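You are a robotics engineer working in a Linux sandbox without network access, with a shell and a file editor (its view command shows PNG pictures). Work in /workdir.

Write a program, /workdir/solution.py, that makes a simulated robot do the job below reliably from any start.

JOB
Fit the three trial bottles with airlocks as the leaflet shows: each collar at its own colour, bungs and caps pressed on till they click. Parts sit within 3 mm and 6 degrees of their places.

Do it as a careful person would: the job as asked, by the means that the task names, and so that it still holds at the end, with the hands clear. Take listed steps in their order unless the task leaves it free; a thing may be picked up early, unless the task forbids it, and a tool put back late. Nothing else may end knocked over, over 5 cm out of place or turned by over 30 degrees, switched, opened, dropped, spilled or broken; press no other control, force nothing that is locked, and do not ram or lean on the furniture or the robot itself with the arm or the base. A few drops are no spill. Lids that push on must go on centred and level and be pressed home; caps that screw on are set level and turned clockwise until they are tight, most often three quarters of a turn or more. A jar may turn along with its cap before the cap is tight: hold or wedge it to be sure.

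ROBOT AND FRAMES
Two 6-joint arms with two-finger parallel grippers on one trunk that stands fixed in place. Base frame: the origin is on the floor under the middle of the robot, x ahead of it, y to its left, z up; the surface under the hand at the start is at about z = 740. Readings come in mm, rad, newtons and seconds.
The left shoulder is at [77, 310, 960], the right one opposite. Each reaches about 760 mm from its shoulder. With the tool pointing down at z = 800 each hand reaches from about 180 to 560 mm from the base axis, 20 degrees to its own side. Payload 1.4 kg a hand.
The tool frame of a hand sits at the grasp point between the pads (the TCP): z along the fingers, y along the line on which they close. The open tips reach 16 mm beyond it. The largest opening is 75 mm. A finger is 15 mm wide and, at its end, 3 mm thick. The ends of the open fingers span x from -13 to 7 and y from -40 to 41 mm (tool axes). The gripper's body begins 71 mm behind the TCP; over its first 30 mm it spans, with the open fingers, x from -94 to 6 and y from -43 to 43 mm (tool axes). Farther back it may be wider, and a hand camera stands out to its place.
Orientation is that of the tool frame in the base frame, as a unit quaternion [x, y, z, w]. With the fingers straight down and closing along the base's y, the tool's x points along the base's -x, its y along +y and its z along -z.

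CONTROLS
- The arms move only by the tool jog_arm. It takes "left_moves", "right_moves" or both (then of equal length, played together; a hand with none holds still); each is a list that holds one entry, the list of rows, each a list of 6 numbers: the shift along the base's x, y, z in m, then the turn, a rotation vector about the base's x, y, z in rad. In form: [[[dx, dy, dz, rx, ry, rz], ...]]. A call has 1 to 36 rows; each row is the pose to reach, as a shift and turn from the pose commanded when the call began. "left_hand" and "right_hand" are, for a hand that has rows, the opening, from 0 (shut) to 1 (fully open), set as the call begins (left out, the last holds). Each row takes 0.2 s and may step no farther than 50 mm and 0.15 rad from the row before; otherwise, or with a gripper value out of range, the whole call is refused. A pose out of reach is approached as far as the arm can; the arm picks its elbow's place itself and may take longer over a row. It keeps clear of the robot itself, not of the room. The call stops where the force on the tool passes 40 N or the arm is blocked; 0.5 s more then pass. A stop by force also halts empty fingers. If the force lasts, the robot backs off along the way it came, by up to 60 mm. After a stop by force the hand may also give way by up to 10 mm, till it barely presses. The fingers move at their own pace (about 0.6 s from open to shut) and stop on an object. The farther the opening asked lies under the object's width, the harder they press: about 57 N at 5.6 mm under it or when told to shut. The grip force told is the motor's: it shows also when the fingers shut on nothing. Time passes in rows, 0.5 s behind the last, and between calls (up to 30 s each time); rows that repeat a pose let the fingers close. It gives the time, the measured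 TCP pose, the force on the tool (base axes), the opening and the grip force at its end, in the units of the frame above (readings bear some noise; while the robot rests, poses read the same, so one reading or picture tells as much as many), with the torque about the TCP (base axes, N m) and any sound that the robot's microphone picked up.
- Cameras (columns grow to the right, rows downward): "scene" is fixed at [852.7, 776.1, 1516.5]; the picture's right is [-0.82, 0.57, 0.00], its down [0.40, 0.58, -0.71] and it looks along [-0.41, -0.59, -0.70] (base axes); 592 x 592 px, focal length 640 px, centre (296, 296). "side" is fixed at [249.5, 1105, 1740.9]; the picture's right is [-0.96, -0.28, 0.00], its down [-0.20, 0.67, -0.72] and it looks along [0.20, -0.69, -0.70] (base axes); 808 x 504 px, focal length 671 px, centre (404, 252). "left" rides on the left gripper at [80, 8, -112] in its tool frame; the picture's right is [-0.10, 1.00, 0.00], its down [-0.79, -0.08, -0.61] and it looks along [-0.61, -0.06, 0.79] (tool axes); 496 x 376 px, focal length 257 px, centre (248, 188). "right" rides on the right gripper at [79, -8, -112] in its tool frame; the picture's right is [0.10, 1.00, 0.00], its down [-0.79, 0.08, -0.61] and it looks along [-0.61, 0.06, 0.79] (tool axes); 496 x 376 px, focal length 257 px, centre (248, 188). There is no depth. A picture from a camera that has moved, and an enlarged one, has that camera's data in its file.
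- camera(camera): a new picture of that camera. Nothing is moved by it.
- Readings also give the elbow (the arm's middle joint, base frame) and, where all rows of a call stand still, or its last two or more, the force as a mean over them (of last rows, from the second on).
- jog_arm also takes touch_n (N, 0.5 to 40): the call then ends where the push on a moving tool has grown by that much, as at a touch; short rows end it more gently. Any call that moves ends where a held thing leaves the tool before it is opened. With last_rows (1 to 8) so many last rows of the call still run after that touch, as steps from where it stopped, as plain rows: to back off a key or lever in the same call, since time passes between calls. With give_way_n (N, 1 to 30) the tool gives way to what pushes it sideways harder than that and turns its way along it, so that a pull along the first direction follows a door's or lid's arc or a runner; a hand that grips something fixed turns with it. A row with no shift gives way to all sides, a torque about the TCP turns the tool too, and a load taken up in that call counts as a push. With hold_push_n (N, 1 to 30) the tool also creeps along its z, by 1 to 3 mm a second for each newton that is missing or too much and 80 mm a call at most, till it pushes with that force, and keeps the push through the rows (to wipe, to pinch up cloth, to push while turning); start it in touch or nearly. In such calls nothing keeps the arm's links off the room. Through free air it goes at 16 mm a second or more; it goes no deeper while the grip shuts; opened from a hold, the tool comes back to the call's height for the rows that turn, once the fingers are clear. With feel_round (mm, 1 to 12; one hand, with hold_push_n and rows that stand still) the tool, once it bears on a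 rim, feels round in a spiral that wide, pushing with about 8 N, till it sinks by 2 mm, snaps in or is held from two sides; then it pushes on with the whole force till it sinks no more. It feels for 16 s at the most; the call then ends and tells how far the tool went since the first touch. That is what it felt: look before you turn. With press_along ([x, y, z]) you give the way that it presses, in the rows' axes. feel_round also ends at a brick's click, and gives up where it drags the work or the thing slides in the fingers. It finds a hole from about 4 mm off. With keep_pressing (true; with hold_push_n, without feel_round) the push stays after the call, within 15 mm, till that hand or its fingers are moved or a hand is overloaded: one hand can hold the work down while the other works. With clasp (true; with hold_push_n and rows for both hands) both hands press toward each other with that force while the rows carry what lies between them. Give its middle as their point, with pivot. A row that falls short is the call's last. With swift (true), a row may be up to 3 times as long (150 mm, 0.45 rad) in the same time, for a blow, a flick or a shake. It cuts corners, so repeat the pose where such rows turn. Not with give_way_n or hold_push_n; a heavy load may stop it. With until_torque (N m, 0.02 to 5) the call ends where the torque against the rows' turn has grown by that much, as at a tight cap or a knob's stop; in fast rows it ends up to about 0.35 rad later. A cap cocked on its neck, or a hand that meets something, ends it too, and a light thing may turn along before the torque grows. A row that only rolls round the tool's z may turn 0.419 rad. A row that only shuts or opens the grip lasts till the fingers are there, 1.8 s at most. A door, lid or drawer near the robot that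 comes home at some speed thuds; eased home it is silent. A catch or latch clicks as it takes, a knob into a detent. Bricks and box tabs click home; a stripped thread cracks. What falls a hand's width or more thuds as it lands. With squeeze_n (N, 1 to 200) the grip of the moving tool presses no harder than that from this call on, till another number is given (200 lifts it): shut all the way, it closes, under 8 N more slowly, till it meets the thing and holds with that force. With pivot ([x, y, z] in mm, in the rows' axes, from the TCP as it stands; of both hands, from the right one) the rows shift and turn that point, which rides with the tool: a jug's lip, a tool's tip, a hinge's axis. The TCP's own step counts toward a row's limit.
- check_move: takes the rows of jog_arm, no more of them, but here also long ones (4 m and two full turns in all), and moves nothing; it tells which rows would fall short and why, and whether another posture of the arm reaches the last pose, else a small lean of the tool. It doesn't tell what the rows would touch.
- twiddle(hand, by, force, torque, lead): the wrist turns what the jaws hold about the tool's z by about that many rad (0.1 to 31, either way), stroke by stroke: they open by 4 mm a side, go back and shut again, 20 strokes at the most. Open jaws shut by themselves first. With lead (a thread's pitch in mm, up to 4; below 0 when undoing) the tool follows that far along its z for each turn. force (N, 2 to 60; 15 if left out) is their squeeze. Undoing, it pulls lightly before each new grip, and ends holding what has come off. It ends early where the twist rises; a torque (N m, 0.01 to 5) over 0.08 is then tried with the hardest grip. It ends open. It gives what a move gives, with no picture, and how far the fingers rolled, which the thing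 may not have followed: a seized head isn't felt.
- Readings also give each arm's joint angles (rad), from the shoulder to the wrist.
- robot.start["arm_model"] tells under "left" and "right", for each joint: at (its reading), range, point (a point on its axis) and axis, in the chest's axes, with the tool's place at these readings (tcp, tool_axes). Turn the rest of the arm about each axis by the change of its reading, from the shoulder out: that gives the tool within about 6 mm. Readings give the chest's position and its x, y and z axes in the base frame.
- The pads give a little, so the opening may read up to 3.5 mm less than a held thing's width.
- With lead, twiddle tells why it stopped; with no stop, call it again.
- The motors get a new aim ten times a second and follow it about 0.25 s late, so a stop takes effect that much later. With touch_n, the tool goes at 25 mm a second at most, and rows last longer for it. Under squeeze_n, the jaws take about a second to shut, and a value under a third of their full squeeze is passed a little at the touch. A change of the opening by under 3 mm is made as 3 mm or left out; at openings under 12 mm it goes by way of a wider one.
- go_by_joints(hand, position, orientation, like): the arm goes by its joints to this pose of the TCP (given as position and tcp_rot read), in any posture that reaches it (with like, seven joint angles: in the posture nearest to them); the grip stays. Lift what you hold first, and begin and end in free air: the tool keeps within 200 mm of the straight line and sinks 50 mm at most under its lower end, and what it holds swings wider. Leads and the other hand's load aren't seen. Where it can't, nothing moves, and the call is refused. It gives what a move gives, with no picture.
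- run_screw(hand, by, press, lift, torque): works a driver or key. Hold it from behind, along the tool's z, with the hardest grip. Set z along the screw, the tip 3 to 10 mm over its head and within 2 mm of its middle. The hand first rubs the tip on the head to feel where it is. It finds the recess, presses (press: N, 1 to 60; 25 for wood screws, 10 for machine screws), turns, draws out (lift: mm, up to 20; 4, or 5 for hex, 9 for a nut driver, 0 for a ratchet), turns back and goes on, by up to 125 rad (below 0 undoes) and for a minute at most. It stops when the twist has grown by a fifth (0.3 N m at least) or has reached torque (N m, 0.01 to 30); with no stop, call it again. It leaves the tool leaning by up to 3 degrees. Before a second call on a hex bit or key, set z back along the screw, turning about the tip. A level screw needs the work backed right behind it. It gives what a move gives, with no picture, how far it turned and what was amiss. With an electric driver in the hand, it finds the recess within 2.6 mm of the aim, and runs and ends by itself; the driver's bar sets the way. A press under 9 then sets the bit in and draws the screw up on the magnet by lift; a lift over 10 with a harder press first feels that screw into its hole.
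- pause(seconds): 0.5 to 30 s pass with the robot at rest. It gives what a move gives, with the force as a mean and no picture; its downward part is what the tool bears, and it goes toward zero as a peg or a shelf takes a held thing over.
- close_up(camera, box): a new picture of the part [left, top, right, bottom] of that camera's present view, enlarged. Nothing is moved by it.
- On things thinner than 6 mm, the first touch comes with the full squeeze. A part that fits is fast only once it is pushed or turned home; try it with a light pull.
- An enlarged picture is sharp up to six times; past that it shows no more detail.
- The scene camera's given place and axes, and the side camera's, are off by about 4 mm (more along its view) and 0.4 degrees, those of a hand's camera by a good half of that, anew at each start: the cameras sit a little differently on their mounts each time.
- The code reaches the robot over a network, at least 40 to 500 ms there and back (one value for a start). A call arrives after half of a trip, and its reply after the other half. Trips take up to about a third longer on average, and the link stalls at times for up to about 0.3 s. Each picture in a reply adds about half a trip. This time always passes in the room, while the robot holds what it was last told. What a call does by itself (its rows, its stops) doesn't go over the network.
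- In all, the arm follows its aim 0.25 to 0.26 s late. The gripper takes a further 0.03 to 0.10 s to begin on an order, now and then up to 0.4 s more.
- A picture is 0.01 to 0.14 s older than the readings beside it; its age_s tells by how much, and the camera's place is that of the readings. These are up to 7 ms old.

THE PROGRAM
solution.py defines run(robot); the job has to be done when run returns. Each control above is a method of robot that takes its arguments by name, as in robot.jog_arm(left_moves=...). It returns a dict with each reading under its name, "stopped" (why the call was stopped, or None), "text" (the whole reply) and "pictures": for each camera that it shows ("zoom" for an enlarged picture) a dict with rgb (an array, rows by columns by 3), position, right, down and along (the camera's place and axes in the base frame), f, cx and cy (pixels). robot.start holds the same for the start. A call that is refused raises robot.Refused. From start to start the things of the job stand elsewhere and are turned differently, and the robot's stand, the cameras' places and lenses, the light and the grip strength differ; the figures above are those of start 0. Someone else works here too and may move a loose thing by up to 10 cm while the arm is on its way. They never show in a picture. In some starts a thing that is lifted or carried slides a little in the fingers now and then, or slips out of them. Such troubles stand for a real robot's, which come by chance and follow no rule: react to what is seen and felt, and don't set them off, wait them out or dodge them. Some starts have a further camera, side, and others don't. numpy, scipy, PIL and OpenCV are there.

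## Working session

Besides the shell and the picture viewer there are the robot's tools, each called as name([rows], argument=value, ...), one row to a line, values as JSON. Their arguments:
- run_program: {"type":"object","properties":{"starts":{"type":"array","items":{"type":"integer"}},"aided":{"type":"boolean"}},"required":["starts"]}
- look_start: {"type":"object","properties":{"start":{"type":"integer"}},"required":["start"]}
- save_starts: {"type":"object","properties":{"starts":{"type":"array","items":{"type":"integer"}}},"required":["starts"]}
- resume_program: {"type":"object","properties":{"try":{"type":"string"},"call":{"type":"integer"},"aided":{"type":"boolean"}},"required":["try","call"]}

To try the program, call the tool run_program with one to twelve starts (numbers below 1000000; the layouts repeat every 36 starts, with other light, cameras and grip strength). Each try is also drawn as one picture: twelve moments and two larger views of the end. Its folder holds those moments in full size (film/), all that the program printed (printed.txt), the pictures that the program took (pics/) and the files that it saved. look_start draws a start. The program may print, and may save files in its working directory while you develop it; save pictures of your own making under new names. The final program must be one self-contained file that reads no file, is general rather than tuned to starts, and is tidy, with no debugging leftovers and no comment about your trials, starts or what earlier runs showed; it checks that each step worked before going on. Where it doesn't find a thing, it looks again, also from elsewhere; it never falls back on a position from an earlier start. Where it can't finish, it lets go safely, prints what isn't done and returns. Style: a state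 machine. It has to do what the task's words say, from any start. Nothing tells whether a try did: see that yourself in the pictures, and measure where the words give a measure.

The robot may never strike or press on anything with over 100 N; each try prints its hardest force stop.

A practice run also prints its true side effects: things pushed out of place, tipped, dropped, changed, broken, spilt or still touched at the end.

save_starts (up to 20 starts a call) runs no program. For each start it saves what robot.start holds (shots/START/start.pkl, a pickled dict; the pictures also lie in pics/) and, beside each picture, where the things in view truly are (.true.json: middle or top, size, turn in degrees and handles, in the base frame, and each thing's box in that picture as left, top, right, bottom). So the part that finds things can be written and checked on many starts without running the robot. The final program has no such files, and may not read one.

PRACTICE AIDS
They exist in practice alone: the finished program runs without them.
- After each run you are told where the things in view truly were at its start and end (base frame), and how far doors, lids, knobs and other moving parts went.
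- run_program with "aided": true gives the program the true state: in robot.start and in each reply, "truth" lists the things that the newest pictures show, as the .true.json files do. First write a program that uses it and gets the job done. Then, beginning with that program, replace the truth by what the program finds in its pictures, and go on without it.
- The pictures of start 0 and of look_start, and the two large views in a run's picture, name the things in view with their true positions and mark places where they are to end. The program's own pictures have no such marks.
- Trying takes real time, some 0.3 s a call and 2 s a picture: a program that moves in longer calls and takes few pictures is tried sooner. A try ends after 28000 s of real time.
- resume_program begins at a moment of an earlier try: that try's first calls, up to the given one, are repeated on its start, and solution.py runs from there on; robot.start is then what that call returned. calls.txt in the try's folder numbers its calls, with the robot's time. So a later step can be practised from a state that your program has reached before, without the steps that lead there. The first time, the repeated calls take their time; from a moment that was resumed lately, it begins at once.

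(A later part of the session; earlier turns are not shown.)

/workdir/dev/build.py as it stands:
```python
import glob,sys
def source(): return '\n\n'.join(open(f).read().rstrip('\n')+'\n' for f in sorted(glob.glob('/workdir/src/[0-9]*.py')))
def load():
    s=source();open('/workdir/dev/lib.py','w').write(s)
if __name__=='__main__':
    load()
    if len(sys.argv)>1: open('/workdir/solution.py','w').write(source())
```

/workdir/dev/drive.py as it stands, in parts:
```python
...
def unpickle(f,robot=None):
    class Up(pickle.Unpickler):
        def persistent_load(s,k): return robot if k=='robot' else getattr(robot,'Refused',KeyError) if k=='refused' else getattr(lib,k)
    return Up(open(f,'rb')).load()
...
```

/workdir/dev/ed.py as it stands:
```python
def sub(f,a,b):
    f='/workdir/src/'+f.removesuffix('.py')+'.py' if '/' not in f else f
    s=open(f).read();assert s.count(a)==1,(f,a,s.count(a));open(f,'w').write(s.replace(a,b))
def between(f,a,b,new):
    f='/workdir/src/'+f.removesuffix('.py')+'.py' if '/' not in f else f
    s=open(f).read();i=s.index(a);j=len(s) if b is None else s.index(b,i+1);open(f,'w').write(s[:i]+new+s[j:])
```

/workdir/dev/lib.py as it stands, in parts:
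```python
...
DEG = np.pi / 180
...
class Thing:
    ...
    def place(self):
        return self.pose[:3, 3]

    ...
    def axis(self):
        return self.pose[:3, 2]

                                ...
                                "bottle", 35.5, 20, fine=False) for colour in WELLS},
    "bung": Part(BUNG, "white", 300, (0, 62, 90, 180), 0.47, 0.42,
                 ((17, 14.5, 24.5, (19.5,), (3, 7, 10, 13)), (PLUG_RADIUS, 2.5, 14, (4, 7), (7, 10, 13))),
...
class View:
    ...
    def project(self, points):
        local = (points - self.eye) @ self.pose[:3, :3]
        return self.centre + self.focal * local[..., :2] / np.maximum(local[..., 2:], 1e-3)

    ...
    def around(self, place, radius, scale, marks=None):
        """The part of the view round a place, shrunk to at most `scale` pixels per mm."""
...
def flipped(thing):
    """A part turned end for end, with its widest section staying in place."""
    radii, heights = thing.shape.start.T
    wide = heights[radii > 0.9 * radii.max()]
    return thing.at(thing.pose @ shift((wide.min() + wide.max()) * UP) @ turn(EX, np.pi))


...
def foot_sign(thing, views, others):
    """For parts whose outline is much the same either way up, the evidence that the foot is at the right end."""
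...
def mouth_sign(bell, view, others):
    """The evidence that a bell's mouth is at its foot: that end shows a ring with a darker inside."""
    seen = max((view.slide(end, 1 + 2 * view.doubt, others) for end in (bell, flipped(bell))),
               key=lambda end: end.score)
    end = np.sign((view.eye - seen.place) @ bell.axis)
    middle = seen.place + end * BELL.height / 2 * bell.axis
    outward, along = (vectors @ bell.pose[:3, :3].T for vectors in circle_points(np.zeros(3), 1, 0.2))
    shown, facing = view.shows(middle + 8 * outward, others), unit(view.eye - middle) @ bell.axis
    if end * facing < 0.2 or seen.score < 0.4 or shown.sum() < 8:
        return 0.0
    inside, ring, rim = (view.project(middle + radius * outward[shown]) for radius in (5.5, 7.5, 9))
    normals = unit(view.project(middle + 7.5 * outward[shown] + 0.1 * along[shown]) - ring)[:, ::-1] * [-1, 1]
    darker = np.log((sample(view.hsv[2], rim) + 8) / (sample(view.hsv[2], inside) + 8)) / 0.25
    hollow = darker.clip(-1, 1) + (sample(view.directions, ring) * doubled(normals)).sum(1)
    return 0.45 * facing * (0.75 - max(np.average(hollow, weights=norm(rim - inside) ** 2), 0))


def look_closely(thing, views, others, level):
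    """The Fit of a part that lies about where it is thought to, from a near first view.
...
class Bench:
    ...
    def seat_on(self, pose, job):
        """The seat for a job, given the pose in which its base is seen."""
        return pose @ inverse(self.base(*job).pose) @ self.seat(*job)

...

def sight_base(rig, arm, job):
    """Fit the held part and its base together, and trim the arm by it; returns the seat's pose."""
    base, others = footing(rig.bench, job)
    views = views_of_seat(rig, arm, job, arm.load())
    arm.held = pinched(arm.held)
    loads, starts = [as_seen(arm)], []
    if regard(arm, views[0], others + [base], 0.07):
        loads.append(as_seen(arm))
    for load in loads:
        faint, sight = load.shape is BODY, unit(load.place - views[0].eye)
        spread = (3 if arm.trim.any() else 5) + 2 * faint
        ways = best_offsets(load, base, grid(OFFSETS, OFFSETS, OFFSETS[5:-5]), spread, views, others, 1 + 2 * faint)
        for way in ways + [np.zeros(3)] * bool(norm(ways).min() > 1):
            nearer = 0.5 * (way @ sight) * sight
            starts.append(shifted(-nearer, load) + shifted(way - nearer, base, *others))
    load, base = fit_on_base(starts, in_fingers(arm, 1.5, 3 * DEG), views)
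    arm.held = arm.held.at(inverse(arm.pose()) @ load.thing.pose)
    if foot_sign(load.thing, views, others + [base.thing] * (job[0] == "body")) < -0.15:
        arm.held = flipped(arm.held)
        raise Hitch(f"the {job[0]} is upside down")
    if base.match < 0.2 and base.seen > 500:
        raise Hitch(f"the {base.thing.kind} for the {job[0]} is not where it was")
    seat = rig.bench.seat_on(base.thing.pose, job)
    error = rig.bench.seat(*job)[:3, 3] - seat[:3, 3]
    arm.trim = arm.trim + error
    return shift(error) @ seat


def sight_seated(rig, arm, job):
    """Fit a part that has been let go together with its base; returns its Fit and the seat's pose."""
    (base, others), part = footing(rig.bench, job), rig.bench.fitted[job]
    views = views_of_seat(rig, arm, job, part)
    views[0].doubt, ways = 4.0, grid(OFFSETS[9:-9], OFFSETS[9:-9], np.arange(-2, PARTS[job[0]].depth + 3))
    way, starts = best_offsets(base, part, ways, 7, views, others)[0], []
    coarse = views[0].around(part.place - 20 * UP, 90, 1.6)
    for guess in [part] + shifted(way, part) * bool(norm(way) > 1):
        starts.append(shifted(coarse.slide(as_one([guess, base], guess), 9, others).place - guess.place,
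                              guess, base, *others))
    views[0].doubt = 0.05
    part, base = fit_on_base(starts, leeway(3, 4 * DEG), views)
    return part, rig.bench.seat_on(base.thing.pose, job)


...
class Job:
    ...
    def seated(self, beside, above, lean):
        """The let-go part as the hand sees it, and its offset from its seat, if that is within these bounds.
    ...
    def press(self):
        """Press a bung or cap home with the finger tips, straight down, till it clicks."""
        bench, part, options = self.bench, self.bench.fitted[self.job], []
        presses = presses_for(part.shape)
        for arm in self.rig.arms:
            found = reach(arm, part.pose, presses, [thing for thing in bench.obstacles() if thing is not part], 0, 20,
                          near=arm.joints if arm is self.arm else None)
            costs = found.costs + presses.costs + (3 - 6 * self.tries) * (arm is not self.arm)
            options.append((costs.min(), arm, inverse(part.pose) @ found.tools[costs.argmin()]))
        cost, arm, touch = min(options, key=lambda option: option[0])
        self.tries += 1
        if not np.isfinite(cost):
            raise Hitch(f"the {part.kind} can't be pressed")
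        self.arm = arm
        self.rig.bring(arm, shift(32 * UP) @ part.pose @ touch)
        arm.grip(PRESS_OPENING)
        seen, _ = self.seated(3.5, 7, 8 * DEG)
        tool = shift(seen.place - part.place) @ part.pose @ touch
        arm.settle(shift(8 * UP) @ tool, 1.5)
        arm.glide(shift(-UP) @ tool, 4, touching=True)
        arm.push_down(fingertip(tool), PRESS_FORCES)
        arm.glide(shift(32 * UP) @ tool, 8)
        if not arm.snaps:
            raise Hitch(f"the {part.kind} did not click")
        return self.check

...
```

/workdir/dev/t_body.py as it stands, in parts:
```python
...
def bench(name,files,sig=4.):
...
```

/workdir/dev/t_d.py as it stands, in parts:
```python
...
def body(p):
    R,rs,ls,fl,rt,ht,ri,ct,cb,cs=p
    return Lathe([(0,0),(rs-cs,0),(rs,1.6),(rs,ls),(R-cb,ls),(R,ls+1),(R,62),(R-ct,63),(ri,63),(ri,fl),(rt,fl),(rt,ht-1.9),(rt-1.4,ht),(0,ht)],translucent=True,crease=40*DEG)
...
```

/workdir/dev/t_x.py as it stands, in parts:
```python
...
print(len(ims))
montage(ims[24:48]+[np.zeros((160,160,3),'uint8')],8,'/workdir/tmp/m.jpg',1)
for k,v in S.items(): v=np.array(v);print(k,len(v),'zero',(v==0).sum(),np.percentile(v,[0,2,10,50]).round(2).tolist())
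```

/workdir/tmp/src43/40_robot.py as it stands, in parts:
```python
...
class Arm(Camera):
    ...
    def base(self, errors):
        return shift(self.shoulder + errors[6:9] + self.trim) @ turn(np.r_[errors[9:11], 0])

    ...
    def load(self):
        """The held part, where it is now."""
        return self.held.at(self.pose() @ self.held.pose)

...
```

View /workdir/tmp/m.jpg

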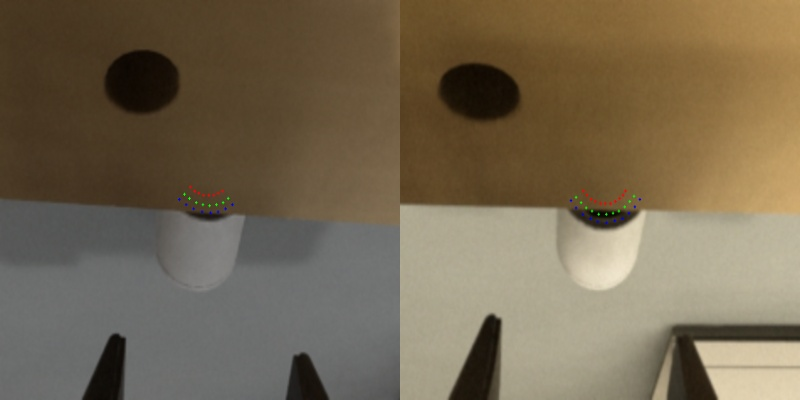

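```bash
cd /workdir/dev; cat > e.py <<'X'
from ed import *
sub('50_finding','''    if end * facing < 0.2 or seen.score < 0.4 or shown.sum() < 8:
        return 0.0''','''    weight = np.interp(shown.mean(), (0.35, 0.7), (0, 0.45))
    if end * facing < 0.2 or seen.score < 0.4 or not weight:
        return 0.0''')
sub('50_finding','return 0.45 * facing * (0.75','return weight * facing * (0.75')
sub('75_looking','''def sight_base(rig, arm, job):''','''def upside_down(part, base, views, others):
    """Whether a part at its base is clearly the wrong way up. A bell shows through its body."""
    return foot_sign(part, views, others + [base] * (part.kind != "bell")) < -0.15


def sight_base(rig, arm, job):''')
sub('75_looking','''    if foot_sign(load.thing, views, others + [base.thing] * (job[0] == "body")) < -0.15:''','''    if upside_down(load.thing, base.thing, views, others):''')
sub('75_looking','''    return part, rig.bench.seat_on(base.thing.pose, job)''','''    if upside_down(part.thing, base.thing, views, others):
        part.thing = flipped(part.thing)
    return part, rig.bench.seat_on(base.thing.pose, job)''')
sub('20_shapes','(0, 62, 90, 180), 0.47','(0, 62, 90, 120, 180), 0.47')
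X
python3 e.py; python3 build.py; grep -n "class Fit" -B2 -A10 ../src/30_vision.py; sed -i 's/montage(ims\[24:48\]+/montage(ims[:24]+/' t_x.py; python3 t_x.py; sed -n 1,400p ../src/40_robot.py
```

```text
179-
180-@dataclass
181:class Fit:
182-    """A fitted thing, the share of its visible edges that were found (a body's tint counts too), and their length."""
183-    thing: Thing
184-    match: float
185-    seen: float
186-    covariance: np.ndarray
187-
188-
189-def edge_equations(thing, view, middle, slack, reach, others):
190-    """One equation for each edge point, in the thing's twist and the picture's slide, swell and roll."""
191-    points, pixels, normals, weights = view.outline(thing, thing.shape.step, others)
bell 865 -0.25; bell 882 0.00; bell 895 -0.18; bell 899 -0.15; bell 902 0.00; bell 908 -0.54; bell 911 0.00; bell 918 0.65; bell 923 0.38; bell 927 0.44; bung 400 -0.10; bung 412 0.39; bung 471 0.80; bung 521 0.44; bung 532 -0.51; bung 545 -0.32; bung 553 -0.27; bung 556 -0.25; bung 559 -0.29; bung 562 -0.15; bung 570 -0.74; bung 582 -0.69; bung 593 -0.72; 6
('bell', 'approach') 128 zero 9 [-0.14, -0.04, 0.0, 0.3]
('bell', 'align') 190 zero 51 [-0.01, 0.0, 0.0, 0.11]
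('bell', 'insert') 97 zero 26 [0.0, 0.0, 0.0, 0.11]
('bell', 'check') 77 zero 2 [0.0, 0.04, 0.19, 0.37]
('body', 'approach') 43 zero 8 [-0.0, -0.0, 0.0, 0.17]
('body', 'align') 85 zero 28 [0.0, 0.0, 0.0, 0.3]
('body', 'insert') 72 zero 69 [-0.0, 0.0, 0.0, 0.0]
('body', 'check') 34 zero 34 [0.0, 0.0, 0.0, 0.0]
('bung', 'approach') 40 zero 0 [0.26, 0.38, 0.58, 0.82]
('bung', 'align') 86 zero 0 [0.13, 0.23, 0.37, 0.57]
('bung', 'insert') 39 zero 0 [0.05, 0.07, 0.22, 0.42]
('bung', 'press') 35 zero 0 [0.39, 0.43, 0.55, 0.76]
# ---------------------------------------------------------------------------------------------
# The robot: kinematics, cameras and arms
# ---------------------------------------------------------------------------------------------

SHOULDER_REACH, UPPER_ARM, FOREARM, WRIST = 20.0, 264.0, np.array([-60.0, 0, 245]), 74.0
TOOL = np.array([44, 0, 166.3])
JOINT_LIMITS = np.array([[-2.0, -1.45, 0.45, -1.5, -1.4, -2.02], [2.0, 2.0, 2.95, 1.5, 1.4, 2.02]])
COMPLIANCE = np.array([0.2, 0.2, 0.24, 5.2, 5.2, 5.2]) * DEG  # per N m
FLEX = 0.13                                                   # the links' give, as a share of the motors'
RUN_UP = np.array([0.4, 0.9, 1.4, 1.8, 1.4, 1.4]) * DEG       # takes up the friction's slack


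class Hitch(Exception):
    """A step did not work."""


class Lost(Hitch):
    """A part is not where it should be."""

    def __init__(self, part, how):
        super().__init__(f"the {part.kind} {how}")
        self.part = part


def link_poses(joints):
    """Poses of the upper arm, forearm, wrist and tool in the shoulder's frame."""
    swing, lift, elbow, pitch, yaw, roll = np.moveaxis(joints, -1, 0)
    upper = turn(UP, swing) @ shift(SHOULDER_REACH * EX) @ turn(EY, lift)
    fore = upper @ shift(UPPER_ARM * UP) @ turn(EY, elbow)
    wrist = fore @ shift(FOREARM) @ turn(EY, pitch) @ shift(WRIST * UP)
    return upper, fore, wrist, wrist @ turn(EX, yaw) @ turn(UP, roll) @ shift(TOOL)


def stretch(elbow):
    """How far the wrist is from the shoulder."""
    return norm(apply(turn(EY, elbow), FOREARM) + UPPER_ARM * UP)


def joints_for(tool):
    """The elbow-up joint angles for tool poses in the shoulder's frame; straight if too far."""
    wrist = apply(tool, -TOOL)
    swing = np.arctan2(wrist[..., 1], wrist[..., 0])
    axes = turn(UP, -swing) @ tool
    pitch = np.arctan2(axes[..., 0, 2], axes[..., 2, 2]) % (2 * np.pi)
    out = norm(wrist[..., :2]) - SHOULDER_REACH - WRIST * np.sin(pitch)
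    rise, fore = wrist[..., 2] - WRIST * np.cos(pitch), norm(FOREARM)
    bend = np.arccos(np.clip((out ** 2 + rise ** 2 - UPPER_ARM ** 2 - fore ** 2)
                             / (2 * UPPER_ARM * fore), -1, 1))
    lift = np.arctan2(out, rise) - np.arctan2(fore * np.sin(bend), UPPER_ARM + fore * np.cos(bend))
    elbow = bend - np.arctan2(FOREARM[0], FOREARM[2])
    return np.stack([swing, lift, elbow, pitch - lift - elbow,
                     np.arcsin(np.clip(-axes[..., 1, 2], -1, 1)),
                     np.arctan2(axes[..., 1, 0], axes[..., 1, 1])], -1)


class Camera:
    """A fixed camera. The errors of its told pose are learnt from sightings of the stand."""

    spread = np.r_[[5.0] * 3, [0.4 * DEG] * 3]

    def __init__(self, robot, name):
        self.robot, self.name = robot, name
        self.first = robot.start["pictures"][name]
        self.errors, self.sightings = np.zeros(len(self.spread)), []

    def told(self):
        return camera_pose(self.first)

    def corrected(self, told, errors):
        return nudge(told, errors)

    def learn(self, view, seen, stand):
        """Take in that the stand was fitted as `seen` in a view of this camera."""
        floor = np.diag(np.r_[[0.4] * 3, [0.15 * DEG] * 3] ** 2)
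        weight = np.linalg.cholesky(np.linalg.inv(seen.covariance + floor)).T
        self.sightings.append((camera_pose(view.picture), inverse(view.pose) @ seen.thing.pose,
                               stand.pose, weight))

        def misfit(scaled):
            return np.concatenate([scaled] + [
                weight @ twist_between(truth, self.corrected(told, scaled * self.spread) @ relative)
                for told, relative, truth, weight in self.sightings])

        solution = least_squares(misfit, self.errors / self.spread, loss="soft_l1", f_scale=2.5)
        self.errors = solution.x * self.spread

    def present(self):
        """A view with the camera's present pose, to aim with."""
        return View(self.first, self.corrected(self.told(), self.errors))

    def take(self, window=None):
        """A new picture: all of it, or the window [left, top, right, bottom] enlarged."""
        if window is None:
            picture = self.robot.camera(camera=self.name)["pictures"][self.name]
        else:
            window = [int(round(edge)) for edge in window]
            picture = self.robot.close_up(camera=self.name, box=window)["pictures"]["zoom"]
        return View(picture, self.corrected(camera_pose(picture), self.errors))

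    def window(self, points, border):
        """The window that shows these points with a border in mm, or None if they are outside."""
        view = self.present()
        pixels, middle = view.project(points), points.mean(0)
        if not view.shows(middle[None])[0]:
            return None
        low, high = pixels.min(0), pixels.max(0)
        half = ((high - low) / 2 + border * view.scale(middle)) / view.size
        half = np.clip(half.max(), 1 / 12, 1 / 2) * view.size
        centre = np.clip((low + high) / 2, half, view.size - half)
        return np.r_[centre - half, centre + half]


class Arm(Camera):
    """An arm with its hand camera. Joint angles are as read; poses are true ones.

    Its errors are those of the joint readings, of the shoulder's place and lean, of the tool's
    place and of the camera's lean. Friction makes each joint trail its aim; the moves allow for it.
    """

    spread = np.r_[np.array([1, 1, 1, 4, 1.5, 3]) * DEG, [18.0] * 3, [0.6 * DEG] * 2,
                   [1.5] * 3, [0.25 * DEG] * 3]

    def __init__(self, robot, name):
        super().__init__(robot, name)
        self.side = 1 if name == "left" else -1
        self.shoulder = np.array(robot.start["chest position"]) + [60, 300 * self.side, 0]
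        self.read(robot.start)
        self.told_mount = self.mount = inverse(self.read_pose(self.joints)) @ camera_pose(self.first)
        self.aim, self.adrift, self.trim = self.joints, True, np.zeros(3)
        self.held, self.held_width, self.snaps = None, 0.0, 0
        self.play = np.array([0.08, 0.22, 0.15, 0.45, 0.5, 0.5]) * DEG

    def read(self, reply):
        rotation = Rotation.from_quat(reply[f"{self.name}_tcp_rot"]).as_rotvec()
        self.joints = joints_for(shift(reply[f"{self.name}_position"] - self.shoulder) @ turn(rotation))
        self.width = reply[f"{self.name}_gripper_width"]
        self.reply = reply

    def read_pose(self, joints):
        return shift(self.shoulder) @ link_poses(joints)[-1]

    def base(self, errors):
        return shift(self.shoulder + errors[6:9] + self.trim) @ turn(np.r_[errors[9:11], 0])

    def told(self):
        return self.read_pose(self.joints) @ self.told_mount

    def corrected(self, told, errors):
        joints = joints_for(shift(-self.shoulder) @ told @ inverse(self.told_mount))
        tool = self.base(errors) @ link_poses(joints + errors[:6])[-1]
        return tool @ nudge(np.eye(4), errors[11:]) @ self.mount

    def check_mount(self):
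        """Learn where the camera truly sits from the edges of the open fingers."""
        view = View(self.take().picture, self.told_mount)
        view.doubt = 0.01
        guesses = [Thing("fingers", OPEN_FINGERS, shift(deeper * view.pose[:3, 2])) for deeper in range(-8, 9, 2)]
        seen = best_fit(guesses, [view], 6, leeway(3, 1e-4), (2, 1.5, 1, 1))
        if seen.match > 0.55:
            self.mount = inverse(seen.thing.pose) @ self.told_mount
        return seen.match > 0.55

    def pose(self, joints=None):
        joints = self.joints if joints is None else joints
        return self.base(self.errors) @ link_poses(joints + self.errors[:6])[-1] @ shift(self.errors[11:14])

    def solve(self, poses):
        """The joint angles for tool poses, and the room left to their limits.

        The room is in rad, or in tenths of a metre by which the arm could still stretch.
        """
        true = joints_for(inverse(self.base(self.errors)) @ poses @ shift(-self.errors[11:14]))
        joints = true - self.errors[:6]
        low, high = np.minimum(joints, true), np.maximum(joints, true)
        room = np.minimum(low - JOINT_LIMITS[0], JOINT_LIMITS[1] - high).min(-1)
        return joints, np.minimum(room, (stretch(JOINT_LIMITS[0, 2]) - stretch(low[..., 2])) / 100)

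    def balls(self, joints, opening):
        """The centres and radii of balls that fill the arm, finger tips first."""
        hand = np.vstack([FINGER_BALLS, FINGER_BALLS * [1, -1, 1, 1], HAND_BALLS,
                          CAMERA_BALL * [1, self.side, 1, 1]])
        groups = (hand, WRIST_BALLS, FOREARM_BALLS, UPPER_ARM_BALLS)
        upper, fore, wrist, tool = (self.base(self.errors) @ link for link in link_poses(joints + self.errors[:6]))
        links = (tool @ shift(self.errors[11:14]), wrist, fore, upper)
        centres = np.concatenate([apply(link, group[:, :3]) for link, group in zip(links, groups)], -2)
        outward, count = (tool[..., :3, 1] * np.asarray(opening)[..., None] / 2)[..., None, :], len(FINGER_BALLS)
        centres[..., :count, :] += outward
        centres[..., count:2 * count, :] -= outward
        return centres, np.vstack(groups)[:, 3]

    def bulk(self, joints=None):
        """The arm as an obstacle: as it stands now, or at these joint angles."""
        balls = self.balls(self.joints if joints is None else joints, self.width)
        return Thing("arm", Balls(np.column_stack(balls)), np.eye(4))

    def fingers(self):
        return [Thing("finger", block, self.pose() @ shift(side * self.width / 2 * EY))
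                for side, blocks in FINGER_BLOCKS.items() for block in blocks]

    def load(self):
        """The held part, where it is now."""
        return self.held.at(self.pose() @ self.held.pose)

    def jog(self, path, **options):
        """Play one row for each set of joint angles; returns whether all were played."""
        for first in range(0, len(path), 36):
            start, piece = self.read_pose(self.aim), np.array(path[first:first + 36])
            rows = [(twist_between(start, pose) * [1e-3, 1e-3, 1e-3, 1, 1, 1]).tolist()
                    for pose in self.read_pose(piece)]
            self.read(self.robot.jog_arm(**{f"{self.name}_moves": [rows]}, **options))
            self.snaps += "snap" in self.reply["text"]
            stopped = self.reply["stopped"] or "out of reach" in self.reply["text"]
            self.aim, self.adrift = (self.joints, True) if stopped else (piece[-1], self.adrift)
            if self.held is not None and (self.width < 0.7 * self.held_width or "left the tool" in self.reply["text"]):
                part, self.held = self.load(), None
                raise Lost(part, "slipped out of the grip")
            if stopped:
                return False
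        return True

    def timed(self, corners, pace):
        """Rows through these joint angles, at most `pace` mm apart and eased at every corner."""
        rows = []
        for start, end in zip(corners, corners[1:]):
            poses = self.read_pose(np.linspace(start, end, 13))
            steps = np.array([twist_between(a, b) for a, b in zip(poses, poses[1:])])
            length = 12 * max(norm(steps[:, :3]).max(), 330 * norm(steps[:, 3:]).max())
            count = int(length / pace) + 1 + (length > pace)
            strides = np.minimum(np.minimum(np.arange(count), np.arange(count)[::-1]) + 0.5, 1)
            rows += list(start + (np.cumsum(strides) / strides.sum())[:, None] * (end - start))
        return rows

    def go(self, corners, pace=42.0, touching=False):
        """Move through joint angles, aiming past the last by the friction's lag.

        A move that ends in free air shows where the motors' aim truly lies, and what the lag is.
        """
        corners = [self.joints] + list(corners)
        heading = np.tanh((corners[-1] - corners[-2]) / (0.12 * DEG))
        aim = corners[-1] + self.play * heading
        if not self.jog(self.timed([self.aim] + corners[1:-1] + [aim], pace) + [aim]):
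            return False
        missed = corners[-1] - self.joints
        if touching:
            return True
        if self.adrift:
            self.aim, self.adrift = self.aim - missed, False
        elif pace < 12:
            missed = np.clip(missed, -DEG, DEG) * heading ** 2
            self.aim = self.aim - 0.4 * missed
            self.play = np.clip(self.play + 0.1 * missed * heading, 0.03 * DEG, DEG)
        return True

    def glide(self, pose, pace=14.0, touching=False):
        """Move the tool straight to a pose, as far as the joints allow; False if it was stopped."""
        start = self.pose()
        twist = twist_between(start, pose)
        shares = np.linspace(0, 1, 21)
        room = self.solve(np.array([nudge(start, share * twist) for share in shares]))[1]
        share = shares[np.cumprod(room >= min(room[0], 0) - 0.005) > 0][-1]
        shares = np.linspace(0, share, int(share * norm(twist[:3]) / 25) + 2)[1:]
        return self.go(self.solve(np.array([nudge(start, part * twist) for part in shares]))[0], pace, touching)

    def short_of(self, pose):
        """The way from where the tool is to a pose."""
        return pose[:3, 3] - self.pose()[:3, 3]

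    def settle(self, pose, tolerance):
        """Glide to a pose in free air, and again while the tool stays off it."""
        for _ in range(3):
            if not self.glide(pose, 8):
                return False
            if norm(self.short_of(pose)) < tolerance:
                break
        return True

    def descend(self, pose):
        """Come down on a pose with every joint running one way, so that each lags as it did last time."""
        joints, above = self.solve(np.array([pose, shift(18 * UP) @ pose]))[0]
        run_up = np.where(above - joints > -0.1 * DEG, 1, -1) * np.maximum(abs(above - joints), RUN_UP)
        aim = self.aim + joints - self.joints
        return self.jog(self.timed([self.aim, aim + run_up, aim + run_up], 12)
                        + self.timed([aim + run_up, aim, aim], 5))

    def creep(self, way, pace=4.0):
        """Go on in a straight line, keeping the lag that the joints have."""
        poses = shift(np.outer(np.linspace(0, 1, int(norm(way) / pace) + 2), way)) @ self.pose()
        aims = self.aim + self.solve(poses)[0] - self.joints
        return self.jog([*aims[1:], aims[-1]])

    def push_down(self, tip, forces):
        """Push straight down with a point of the tool, ever harder, till something snaps or the point slides."""
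        joints, aim, self.snaps = self.joints, self.aim, 0
        levers = (apply(self.pose(joints + 1e-4 * np.eye(6)), tip) - apply(self.pose(), tip))[:, 2] / 1e-4
        for leads in np.outer(forces, -COMPLIANCE * levers * 1e-3):
            pushed = self.jog(self.timed([self.aim, aim + leads], 8) + [aim + leads])
            slide = apply(self.pose(), tip) - apply(self.pose(joints + FLEX * leads), tip)
            if not pushed or self.snaps or norm(slide * [1, 1, 0.3]) > 7:
                return

    def grip(self, opening, squeeze=200):
        """Set the fingers, in a still row, which waits for them."""
        if opening > 0:
            self.held = None
        self.jog([self.aim], squeeze_n=squeeze, **{f"{self.name}_hand": min(float(opening) / OPEN, 1.0)})

    def ease(self):
        """Stop leaning on what the tool touches, so that the arm stays where it is when the grip changes."""
        self.jog([self.aim + np.clip(self.joints - self.aim, -self.play, self.play)])
```

```bash
cd /workdir/runs; cat 04[0-6]*/out.txt | grep "^##" | sed 's/red\|green\|yellow/X/' | sort | uniq -c | sort -rn; ls -d 04[0-6]* | wc -l; for k in bung cap; do for f in 04[4-6]*/out.txt; do awk -v k=$k '/^[a-z_]+ call/{st=$1} st=="press" && /fit/ && $4==k {print}' $f; done | sed 's/.*rel \[\([^]]*\)\].*/\1/' | awk '{printf "%s ",$3}' | tr ' ' '\n' | sort -n | tr '\n' ' '; echo; done; grep -B12 -A3 "did not click" 04[0-5]*/out.txt | cut -c1-220 | head -90
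```

```text
     11 ## Trying again: the body sits badly in the grip.
      9 ## Trying again: no bung is in reach.
      9 ## Not done: the cap at the X label.
      9 ## Not done: the bell at the X label.
      5 ## Trying again: no body was found.
      5 ## Trying again: no body is in reach.
      5 ## Not done: the body at the X label.
      4 ## Trying again: the bung is not where it was.
      3 ## Trying again: the cap did not click.
      3 ## Trying again: the bung did not click.
      3 ## Trying again: the bottle slipped out of the grip.
      3 ## Trying again: the bell is not where it was.
      3 ## Trying again: the bell is not in the grip.
      2 ## Trying again: the X collar is not where it was.
      1 ## Trying again: the fingers did not get round the cap.
      1 ## Trying again: the cap is not in its seat.
      1 ## Trying again: the bung sits badly in the grip.
      1 ## Trying again: the bung is not in the grip.
      1 ## Trying again: the bottle sits badly in the grip.
      1 ## Trying again: the bottle is not where it was.
      1 ## Trying again: the bottle is not in the grip.
      1 ## Trying again: the body sits askew.
      1 ## Trying again: the body is upside down.
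      1 ## Trying again: the body is not where it was.
      1 ## Trying again: the bell would not stay in place.
      1 ## Trying again: the bell sits badly in the grip.
      1 ## Trying again: the bell sits askew.
      1 ## Not done: the bung at the X label.
35
-1. -0.7 -0.7 0.7 0.7 0.8 0.8 0.8 0.8 0.8 0.8 0.8 0.8 0.8 0.8 0.9 0.9 0.9 0.9 0.9 0.9 0.9 0.9 0.9 0.9 0.9 0.9 0.9 0.9 0.9 0.9 0.9 0.9 1. 1. 1. 1. 1. 1. 1. 1. 
-0.1 0.2 0.2 0.3 0.6 0.6 0.6 0.7 0.7 0.7 0.8 0.8 0.8 0.8 0.8 0.9 0.9 0.9 0.9 0.9 0.9 0.9 0.9 0.9 0.9 1. 1. 1.2 1.3 1.4 1.5 1.7 1.9 2.1 5.1 11.9 
```

```bash
cd /workdir/dev; cat > e.py <<'X'
from ed import *
sub('75_looking','(part.kind != "bell")) < -0.15','(part.kind != "bell")) < -0.1')
sub('80_job','seen, _ = self.seated(3.5, 7, 8 * DEG)','seen, _ = self.seated(3.5 / self.tries, 7 / self.tries, 8 * DEG / self.tries)')
X
python3 e.py; python3 build.py; cat t_close.py; cat t_parts.py; sed -n '/call 39[0-9]/,/call 53[0-9]/p' ../runs/046_start45/out.txt | grep -v "^    jog" | cut -c1-210 | head -70
```

```text
from drive import *
import glob,collections
S=collections.defaultdict(list);t0=time.process_time()
for f in sorted(sum((glob.glob('/workdir/runs/%s*/ov/*_approach_*.pkl'%r) for r in sys.argv[1:]),[])):
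    th,F,V,O=unpickle(f);t=th[0];old=F[0];n=look_closely(t,V,O,t.place[2])
    d=n.thing.place-old.thing.place;k=t.kind.split()[-1];S[k].append((merit(old),merit(n)))
    if norm(d)>3 or angle_between(n.thing.axis,old.thing.axis)>7*DEG or merit(n)<PARTS[t.kind].there+.03:
        print(f.split('/')[3][:12],f.split('/')[-1][:4],k,'v%d'%len(V),'old %.2f'%merit(old),old.thing.place-t.place,'new %.2f'%merit(n),n.thing.place-t.place,'%.0fdeg'%(angle_between(n.thing.axis,old.thing.axis)/DEG))
for k,v in S.items(): v=np.array(v);print(k,len(v),np.percentile(v[:,0],[0,10,50,90]).round(2).tolist(),np.percentile(v[:,1],[0,10,50,90]).round(2).tolist())
print(time.process_time()-t0)
from data import *
import time,lib
ALL=['bottle']*3+['red collar','yellow collar','green collar']+['cap','body','bung','bell']*3
def furniture(n,V,S):
    f=f'/workdir/tmp/furn{n}.pkl'
    if not os.path.exists(f): pickle.dump(find_furniture(V,S),open(f,'wb'))
    return pickle.load(open(f,'rb'))
def truth(n,S):
    T=things(n);d=S.place-[t for t in T if 'stand' in t['name']][0]['centre']
    return [(t['name'].replace('amber ','').replace('airlock ',''),np.array(t['centre'])+d,t['tilt']) for t in T if 'stand' not in t['name']]
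if __name__=='__main__':
  ims=[];lab=[]
  for n in map(int,sys.argv[1:]):
    V,S,_=loadrun(n);F=furniture(n,V,S);t=time.process_time();cnt=[0];rc=lib.recognise
    def r(*a): cnt[0]+=1;return rc(*a)
    lib.recognise=r;P=find_parts(ALL,V,F+[S],([150,-420],[800,F[5].place[1]+60]));lib.recognise=rc;T=truth(n,S)
    print(n,'%.1fs'%(time.process_time()-t),cnt,len(P));o=[]
    pickle.dump(P,open(f'/workdir/tmp/parts{n}.pkl','wb'))
    for p in P:
        c=[t for t in T if t[0]==p.kind and norm(t[1]-p.place)<20];tl=angle_between(p.axis,UP)/DEG
        bad=c and (norm(c[0][1]-p.place)>6.5 or abs(tl-c[0][2])>7)
        o.append('%s %.2f'%(p.kind[:4],p.score)+(' ?%s %d'%(p.place.round(),tl) if not c else ' !%s %d/%d'%((p.place-c[0][1]).round(),tl,c[0][2]) if bad else ''))
        if bad or p.score<PARTS[p.kind].sure:
            v=(close_views(V,p,30,9)+[V[-1]])[0];ims.append(crop(draw(v,p),v.project(p.place)*2,p.shape.bound*v.scale(p.place)*3,200));lab.append('%d %s'%(n,p.kind))
    print('  ','; '.join(o));m=[t for t in T if not any(p.kind==t[0] and norm(t[1]-p.place)<20 for p in P)]
    if m: print('   MISSED',m)
  if ims: montage(ims,6,'/workdir/tmp/a%s.png'%sys.argv[1],1,lab)
check call 396 t=713 real=786 cpu=195
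choose call 396 t=713 real=786 cpu=195
    route bung [445.  302.8 770.5] t56 left cost 42.5 slant 24 tilt 32 back 54 trim [0. 0. 0.] -> ('bung', 'yellow')
approach call 396 t=713 real=791 cpu=199
    fit 400 v2 bung m0.34/544 d [ 0.6 -8.5 -3.9  8.2  1.  -1.8]
## Trying again: the bung is not where it was.
recover call 400 t=723 real=797 cpu=201
search call 400 t=723 real=797 cpu=201
    found 6 bung [450 298 765] t122 0.57
choose call 408 t=734 real=803 cpu=202
    route bung [449.9 298.4 764.7] t122 left cost 20.9 slant 104 tilt 17 back 58 trim [0. 0. 0.] -> [ -0.7   0.7   0.  440.8 481.5 767. ]
approach call 408 t=734 real=822 cpu=217
    fit 412 v2 bung m0.52/431 d [-1.1  1.6 -4.1  0.3  0.1 -0.1]
    route bung [449.9 298.4 760.4] t123 left cost 22.5 slant 104 tilt 18 back 58 trim [ 1.1 -1.6 -0.2] -> [ -0.7   0.7   0.  440.8 481.5 767. ]
pick call 412 t=755 real=830 cpu=218
## Trying again: the bung is not in the grip.
recover call 417 t=764 real=837 cpu=218
search call 418 t=767 real=838 cpu=218
    found 6 
survey call 426 t=774 real=844 cpu=219
    found 31 bell [664 -90 752] t82 0.62; bell [647  25 751] t85 0.56; bell [ 654 -191  753] t1 0.55; body [506 -77 766] t85 0.35; body [ 451 -104  782] t0 0.33; body [ 526 -170  782] t0 0.31; cap [ 444 -203  7
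choose call 467 t=823 real=902 cpu=239
    route bung [450.6 296.8 753. ] t3 left cost 40.4 slant 5 tilt 3 back 54 trim [0. 0. 0.] -> ('bung', 'yellow')
approach call 467 t=823 real=909 cpu=245
    fit 471 v2 bung m0.31/453 d [-0.2 -1.9  2.2 -2.1 14.9 -0.1]
## Trying again: the bung is not where it was.
recover call 471 t=853 real=923 cpu=246
search call 471 t=853 real=923 cpu=246
    found 6 bung [449 295 754] t12 0.64
survey call 479 t=862 real=929 cpu=246
    found 30 bell [663 -92 751] t84 0.65; bell [647  24 751] t87 0.54; bell [ 653 -192  753] t1 0.62; body [506 -76 766] t87 0.35; body [ 453 -103  782] t0 0.33; body [ 526 -170  782] t0 0.35; cap [ 444 -203  7
choose call 517 t=902 real=979 cpu=265
    route bung [439.8 279.  781.4] t11 left cost 40.5 slant 6 tilt 11 back 54 trim [0. 0. 0.] -> ('bung', 'yellow')
approach call 517 t=902 real=993 cpu=273
    fit 521 v2 bung m0.23/518 d [-1.  13.  -8.4  2.7 -2.9  0.6]
## Trying again: the bung is not where it was.
recover call 521 t=932 real=1008 cpu=274
search call 521 t=932 real=1008 cpu=274
    found 5 bung [450 286 754] t58 0.50
choose call 528 t=942 real=1030 cpu=287
    route bung [450.  286.  754.4] t58 left cost 3.1 slant 35 tilt 24 back 54 trim [0. 0. 0.] -> ('bung', 'yellow')
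approach call 528 t=942 real=1030 cpu=287
    fit 532 v2 bung m0.46/397 d [ 1.9  1.1 -0.5  2.1  0.6 -0.8]
    route bung [450.  286.  754.5] t55 left cost 3.5 slant 35 tilt 22 back 57 trim [-1.9 -1.1  0.7] -> ('bung', 'yellow')
pick call 532 t=960 real=1043 cpu=289
```

```bash
cd /workdir/dev; (timeout 560 python3 t_close.py 045 046 > ../tmp/close.txt 2>&1 &) ; rm -f ../tmp/furn9.pkl; timeout 560 python3 t_parts.py 9 1 10 12 21 25 3 31 4 5 8 2>&1 | cut -c1-420; cat ../tmp/close.txt
```

```text
9 54.9s [23] 18
   bott 0.50; bott 0.49; bott 0.52; red  0.60; yell 0.63; gree 0.66; bung 0.56; bell 0.61; bell 0.57; bell 0.59; bung 0.51 ?[449. 298. 760.] 122; bung 0.64; body 0.33; body 0.39; body 0.35; cap 0.71 ?[ 443. -203.  757.] 3; cap 0.70; cap 0.68 ?[ 351. -176.  748.] 6
1 69.8s [31] 18
   bott 0.57; bott 0.51; bott 0.61; red  0.66; yell 0.64; gree 0.67; bung 0.56 ?[355. 410. 753.] 0; bung 0.56; bell 0.60; bell 0.65; bell 0.55; bung 0.57; body 0.39; body 0.39; body 0.48; cap 0.72 ?[433. -63. 755.] 1; cap 0.67 ?[ 377. -134.  752.] 22; cap 0.69
10 70.6s [33] 18
   bott 0.58 ![7. 0. 0.] 0/0; bott 0.64; bott 0.54; red  0.57; yell 0.63; gree 0.59; bung 0.59; bell 0.65; bell 0.58; bung 0.51; bell 0.65; bung 0.59 ?[425. 360. 755.] 65; body 0.38; body 0.44; body 0.34; cap 0.67 ?[ 422. -174.  757.] 4; cap 0.71 ?[406. -63. 756.] 1; cap 0.61
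12 52.2s [24] 18
   bott 0.61 ![ 8. -0. -0.] 0/0; bott 0.59 ![ 7. -1. -0.] 0/0; bott 0.60; red  0.63; yell 0.63; gree 0.63; bell 0.53; bung 0.53 ?[334. 439. 752.] 0; bell 0.64; bung 0.61 ![4. 6. 1.] 0/0; bell 0.58; bung 0.56; body 0.40 ![ 3.  5. -9.] 0/0; body 0.46; body 0.35; cap 0.67 ?[336. -19. 746.] 1; cap 0.72; cap 0.71 ?[ 459. -143.  756.] 3
21 34.4s [21] 18
   bott 0.59; bott 0.52; bott 0.50; red  0.65; yell 0.64; gree 0.66; bung 0.54; bung 0.58 ?[395. 319. 762.] 1; bung 0.53; bell 0.53; bell 0.61; bell 0.66; body 0.39; body 0.32; body 0.35; cap 0.60; cap 0.68 ?[ 347. -164.  746.] 1; cap 0.68 ?[ 353. -228.  746.] 1
25 60.5s [25] 18
   bott 0.54; bott 0.47; bott 0.62; red  0.64; yell 0.64; gree 0.67; bung 0.60 ?[402. 411. 763.] 0; bung 0.62; bell 0.67; bell 0.63; bell 0.65; bung 0.65; body 0.50; body 0.42; body 0.34; cap 0.73 ?[441. -70. 757.] 3; cap 0.72; cap 0.70 ?[ 355. -112.  747.] 3
3 46.1s [22] 18
   bott 0.57; bott 0.56; bott 0.61; red  0.67; yell 0.66; gree 0.62; bell 0.54; bung 0.57 ![3. 6. 0.] 1/0; bung 0.54; bung 0.57 ?[302. 339. 752.] 0; bell 0.70; bell 0.62; body 0.43; body 0.40; body 0.42; cap 0.66 ?[ 404. -229.  756.] 2; cap 0.63; cap 0.71 ?[ 293. -246.  747.] 3
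31 71.7s [31] 18
   bott 0.54; bott 0.65 ![ 6.  3. -0.] 0/0; bott 0.55; red  0.65; yell 0.63; gree 0.65; bell 0.61; bung 0.54; bung 0.54 ?[367. 272. 754.] 60; bell 0.66; bell 0.71; bung 0.51 ![ 6.  7. -0.] 61/62; body 0.36 ![-5. -4.  9.] 0/0; body 0.37; body 0.32 ![-7.  3.  0.] 0/0; cap 0.66 ?[ 467. -205.  756.] 1; cap 0.70; cap 0.67 ?[ 355. -153.  746.] 1
4 52.7s [22] 18
   bott 0.59; bott 0.46; bott 0.48; red  0.69; yell 0.65; gree 0.64; bell 0.64; bung 0.56 ?[238. 443. 752.] 0; bell 0.64; bell 0.60; bung 0.58; bung 0.61; body 0.34; body 0.45; body 0.35; cap 0.63 ?[290. -77. 756.] 1; cap 0.71; cap 0.62 ?[ 310. -188.  756.] 1
5 52.5s [25] 18
   bott 0.60; bott 0.58; bott 0.62; red  0.67; yell 0.61; gree 0.68; bell 0.59; bell 0.63; bung 0.57; bell 0.59; bung 0.60; bung 0.63 ?[348. 240. 762.] 0; body 0.38; body 0.33; body 0.43; cap 0.71 ?[ 433. -263.  756.] 0; cap 0.67; cap 0.76 ?[ 289. -319.  746.] 1
8 84.0s [40] 18
   bott 0.48; bott 0.47; bott 0.42; red  0.59; yell 0.67; gree 0.64; bung 0.56 ?[397. 353. 763.] 0; bung 0.57; bell 0.59; bung 0.55; bell 0.72; bell 0.55 ![ 3.  2. 10.] 0/0; body 0.41; body 0.41 ![ 6. -3.  0.] 0/0; cap 0.64; cap 0.73 ?[ 440. -115.  756.] 0; cap 0.69 ?[ 368. -119.  755.] 0; body 0.23 ?[659. 675. 758.] 67
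   MISSED [('body', array([ 590.79, -114.63,  785.  ]), 0)]
045_start115 0547 bell v1 old 0.70 [-4.8 -1.1  1.2] new 0.78 [-1.   0.  -0.1] 1deg
045_start115 0550 bell v1 old 0.69 [ 1.6 -2.4 -0.3] new 0.79 [ 5.3 -1.3 -1.5] 1deg
045_start116 0183 bottle v2 old 0.28 [ 1.5 -2.6 -4.4] new 0.28 [ 1.5 -2.6 -4.4] 0deg
045_start119 0158 bottle v2 old 0.34 [ 0.5  2.5 -1.5] new 0.34 [ 0.5  2.5 -1.5] 0deg
045_start119 0503 body v2 old 0.36 [ 3.4 -1.5 -0.3] new 0.34 [0.4 0.  1.8] 4deg
045_start121 0208 collar v2 old 0.14 [ 6.5 12.3  3.1] new 0.14 [ 6.5 12.3  3.1] 0deg
045_start121 0572 bell v2 old 0.42 [ 0.5  0.5 -1.9] new 0.50 [ 1.5  0.1 -6.8] 177deg
045_start121 0588 bell v2 old 0.61 [-0.4  1.4 -0.6] new 0.62 [-0.7  1.1  0.7] 180deg
045_start123 0590 bell v2 old 0.75 [ 0.1 -0.3 -0.3] new 0.78 [-0.1 -1.3 -0.4] 179deg
046_start39 0405 body v2 old 0.01 [-10.2  -7.9  -2.7] new 0.01 [-10.2  -7.9  -2.7] 0deg
046_start44 0310 collar v2 old 0.17 [14.8 16.7 -2.8] new 0.17 [14.8 16.7 -2.8] 0deg
046_start45 0400 bung v2 old 0.34 [ 0.6 -8.5 -3.9] new 0.33 [-0.2 -0.9  1.6] 168deg
046_start45 0471 bung v2 old 0.31 [-0.2 -1.9  2.2] new 0.31 [-0.2 -1.9  2.2] 0deg
046_start45 0521 bung v2 old 0.23 [-1.  13.  -8.4] new 0.23 [-1.  13.  -8.4] 0deg
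046_start45 0532 bung v2 old 0.46 [ 1.9  1.1 -0.5] new 0.52 [ 1.4 11.9  6.8] 180deg
046_start45 0865 bell v2 old 0.64 [1.6 3.8 3.2] new 0.65 [1.8 3.8 3.1] 180deg
046_start45 0948 bell v1 old 0.33 [-4.3 11.5  5.6] new 0.33 [-4.3 11.5  5.6] 0deg
046_start45 0997 bell v1 old 0.35 [13.1  9.   2.2] new 0.35 [13.1  9.   2.2] 0deg
046_start45 1008 bell v1 old 0.37 [10.1  0.1  1.8] new 0.37 [10.1  0.1  1.8] 0deg
046_start45 1022 bell v1 old 0.39 [-4.9  8.  10.6] new 0.39 [-4.9  8.  10.6] 0deg
046_start45 1025 bell v1 old 0.43 [ 5.8 -0.7 -6.5] new 0.43 [ 5.8 -0.7 -6.5] 0deg
046_start45 1028 bell v1 old 0.38 [-13.5  -4.2  -3.9] new 0.38 [-13.5  -4.2  -3.9] 0deg
046_start45 1085 bell v1 old 0.44 [11.4 -2.7 -2.7] new 0.44 [11.4 -2.7 -2.7] 0deg
bottle 67 [0.28, 0.43, 0.5, 0.56] [0.28, 0.43, 0.5, 0.56]
collar 41 [0.14, 0.66, 0.72, 0.83] [0.14, 0.66, 0.72, 0.83]
bung 45 [0.23, 0.52, 0.7, 0.74] [0.23, 0.52, 0.7, 0.74]
body 45 [0.01, 0.34, 0.41, 0.52] [0.01, 0.34, 0.41, 0.52]
bell 80 [0.33, 0.48, 0.72, 0.82] [0.33, 0.49, 0.73, 0.82]
cap 45 [0.65, 0.73, 0.78, 0.83] [0.65, 0.73, 0.78, 0.83]
306.235098788
```

```bash
cd /workdir/dev; cat > t_y.py <<'X'
from drive import *
import glob
ims=[]
for pat in ('045_start121/ov/0572_app*bell','045_start123/ov/0590_app*bell'):
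  for f in glob.glob('/workdir/runs/'+pat+'.pkl'):
    th,F,V,O=unpickle(f);t=look_closely(th[0],V,O,th[0].place[2]).thing
    print(f[14:],'prior',th[0].axis.round(2),'old',F[0].thing.axis.round(2),'new',t.axis.round(2),[round(foot_sign(t,[v],O),2) for v in V])
    for v in V:
        w=v.around(t.place,40,4);im=w.rgb.copy();u=w.project(t.place-t.axis*13);cv2.circle(im,(int(u[0]),int(u[1])),3,(255,0,0),-1)
        ims.append(cv2.resize(im,(240,240)))
cv2.imwrite('/workdir/tmp/m.jpg',np.hstack(ims)[...,::-1])
X
python3 t_y.py; grep -A14 "fit 590" ../runs/045_start123/out.txt | grep -v jog | cut -c1-200;  grep -A12 "fit 572" ../runs/045_start121/out.txt | grep -v jog | cut -c1-200
```

```text
045_start121/ov/0572_approach_bell.pkl prior [ 0.7 -0.7  0.1] old [ 0.7 -0.7  0.1] new [-0.8  0.7 -0.1] [0.0, np.float64(-0.11)]
045_start123/ov/0590_approach_bell.pkl prior [0.2 1.  0.1] old [0.2 1.  0. ] new [-0.2 -1.  -0. ] [0.0, np.float64(0.02)]
    fit 590 v2 bell m0.75/226 d [ 0.1 -0.3 -0.3 -3.1 -7.9 -0.7]
    route bell [573.4 -21.8 750.7] t88 right cost 25.0 slant 109 tilt 24 back 51 trim [-0.1  0.3  0.1] -> [   0.     1.     0.   438.6 -208.5  760.4]
pick call 590 t=1155 real=1569 cpu=348
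carry call 597 t=1168 real=1579 cpu=348
    regard 598 bell d [-2.7  0.3  1.8  0.3  3.4  0.9]
put_down call 600 t=1174 real=1586 cpu=348
choose call 605 t=1182 real=1597 cpu=348
    route bell [ 438.6 -208.5  760.4] t89 right cost 10.1 slant 65 tilt 24 back 49 trim [0. 0. 0.] -> ('bell', 'yellow')
    fit 572 v2 bell m0.42/421 d [ 0.5  0.5 -1.9  5.1 -3.9  1.8]
## Trying again: the bell is not where it was.
recover call 572 t=1034 real=1340 cpu=305
search call 572 t=1034 real=1340 cpu=305
    found 6 bell [344  12 750] t89 0.65
choose call 580 t=1045 real=1350 cpu=306
    route bell [343.8  11.9 750.4] t89 right cost 13.6 slant 64 tilt 28 back 47 trim [0. 0. 0.] -> ('bell', 'green')
approach call 580 t=1045 real=1370 cpu=324
    fit 584 v2 bell m0.70/330 d [ 3.3 -0.8  1.9  0.4  0.4 -0.6]
    fit 588 v2 bell m0.61/348 d [  -0.4    1.4   -0.6   59.    61.4 -158.1]
    fit 592 v2 bell m0.67/388 d [ -1.   -2.3  -2.2 -65.8 -68.7 152.4]
    fit 596 v2 bell m0.64/417 d [ 1.5  1.2  2.4  4.3 -4.9 -0.2]
    route bell [343.8  11.9 750.3] t89 right cost 15.7 slant 78 tilt 19 back 47 trim [-3.4  0.5 -1.7] -> ('bell', 'red')
```

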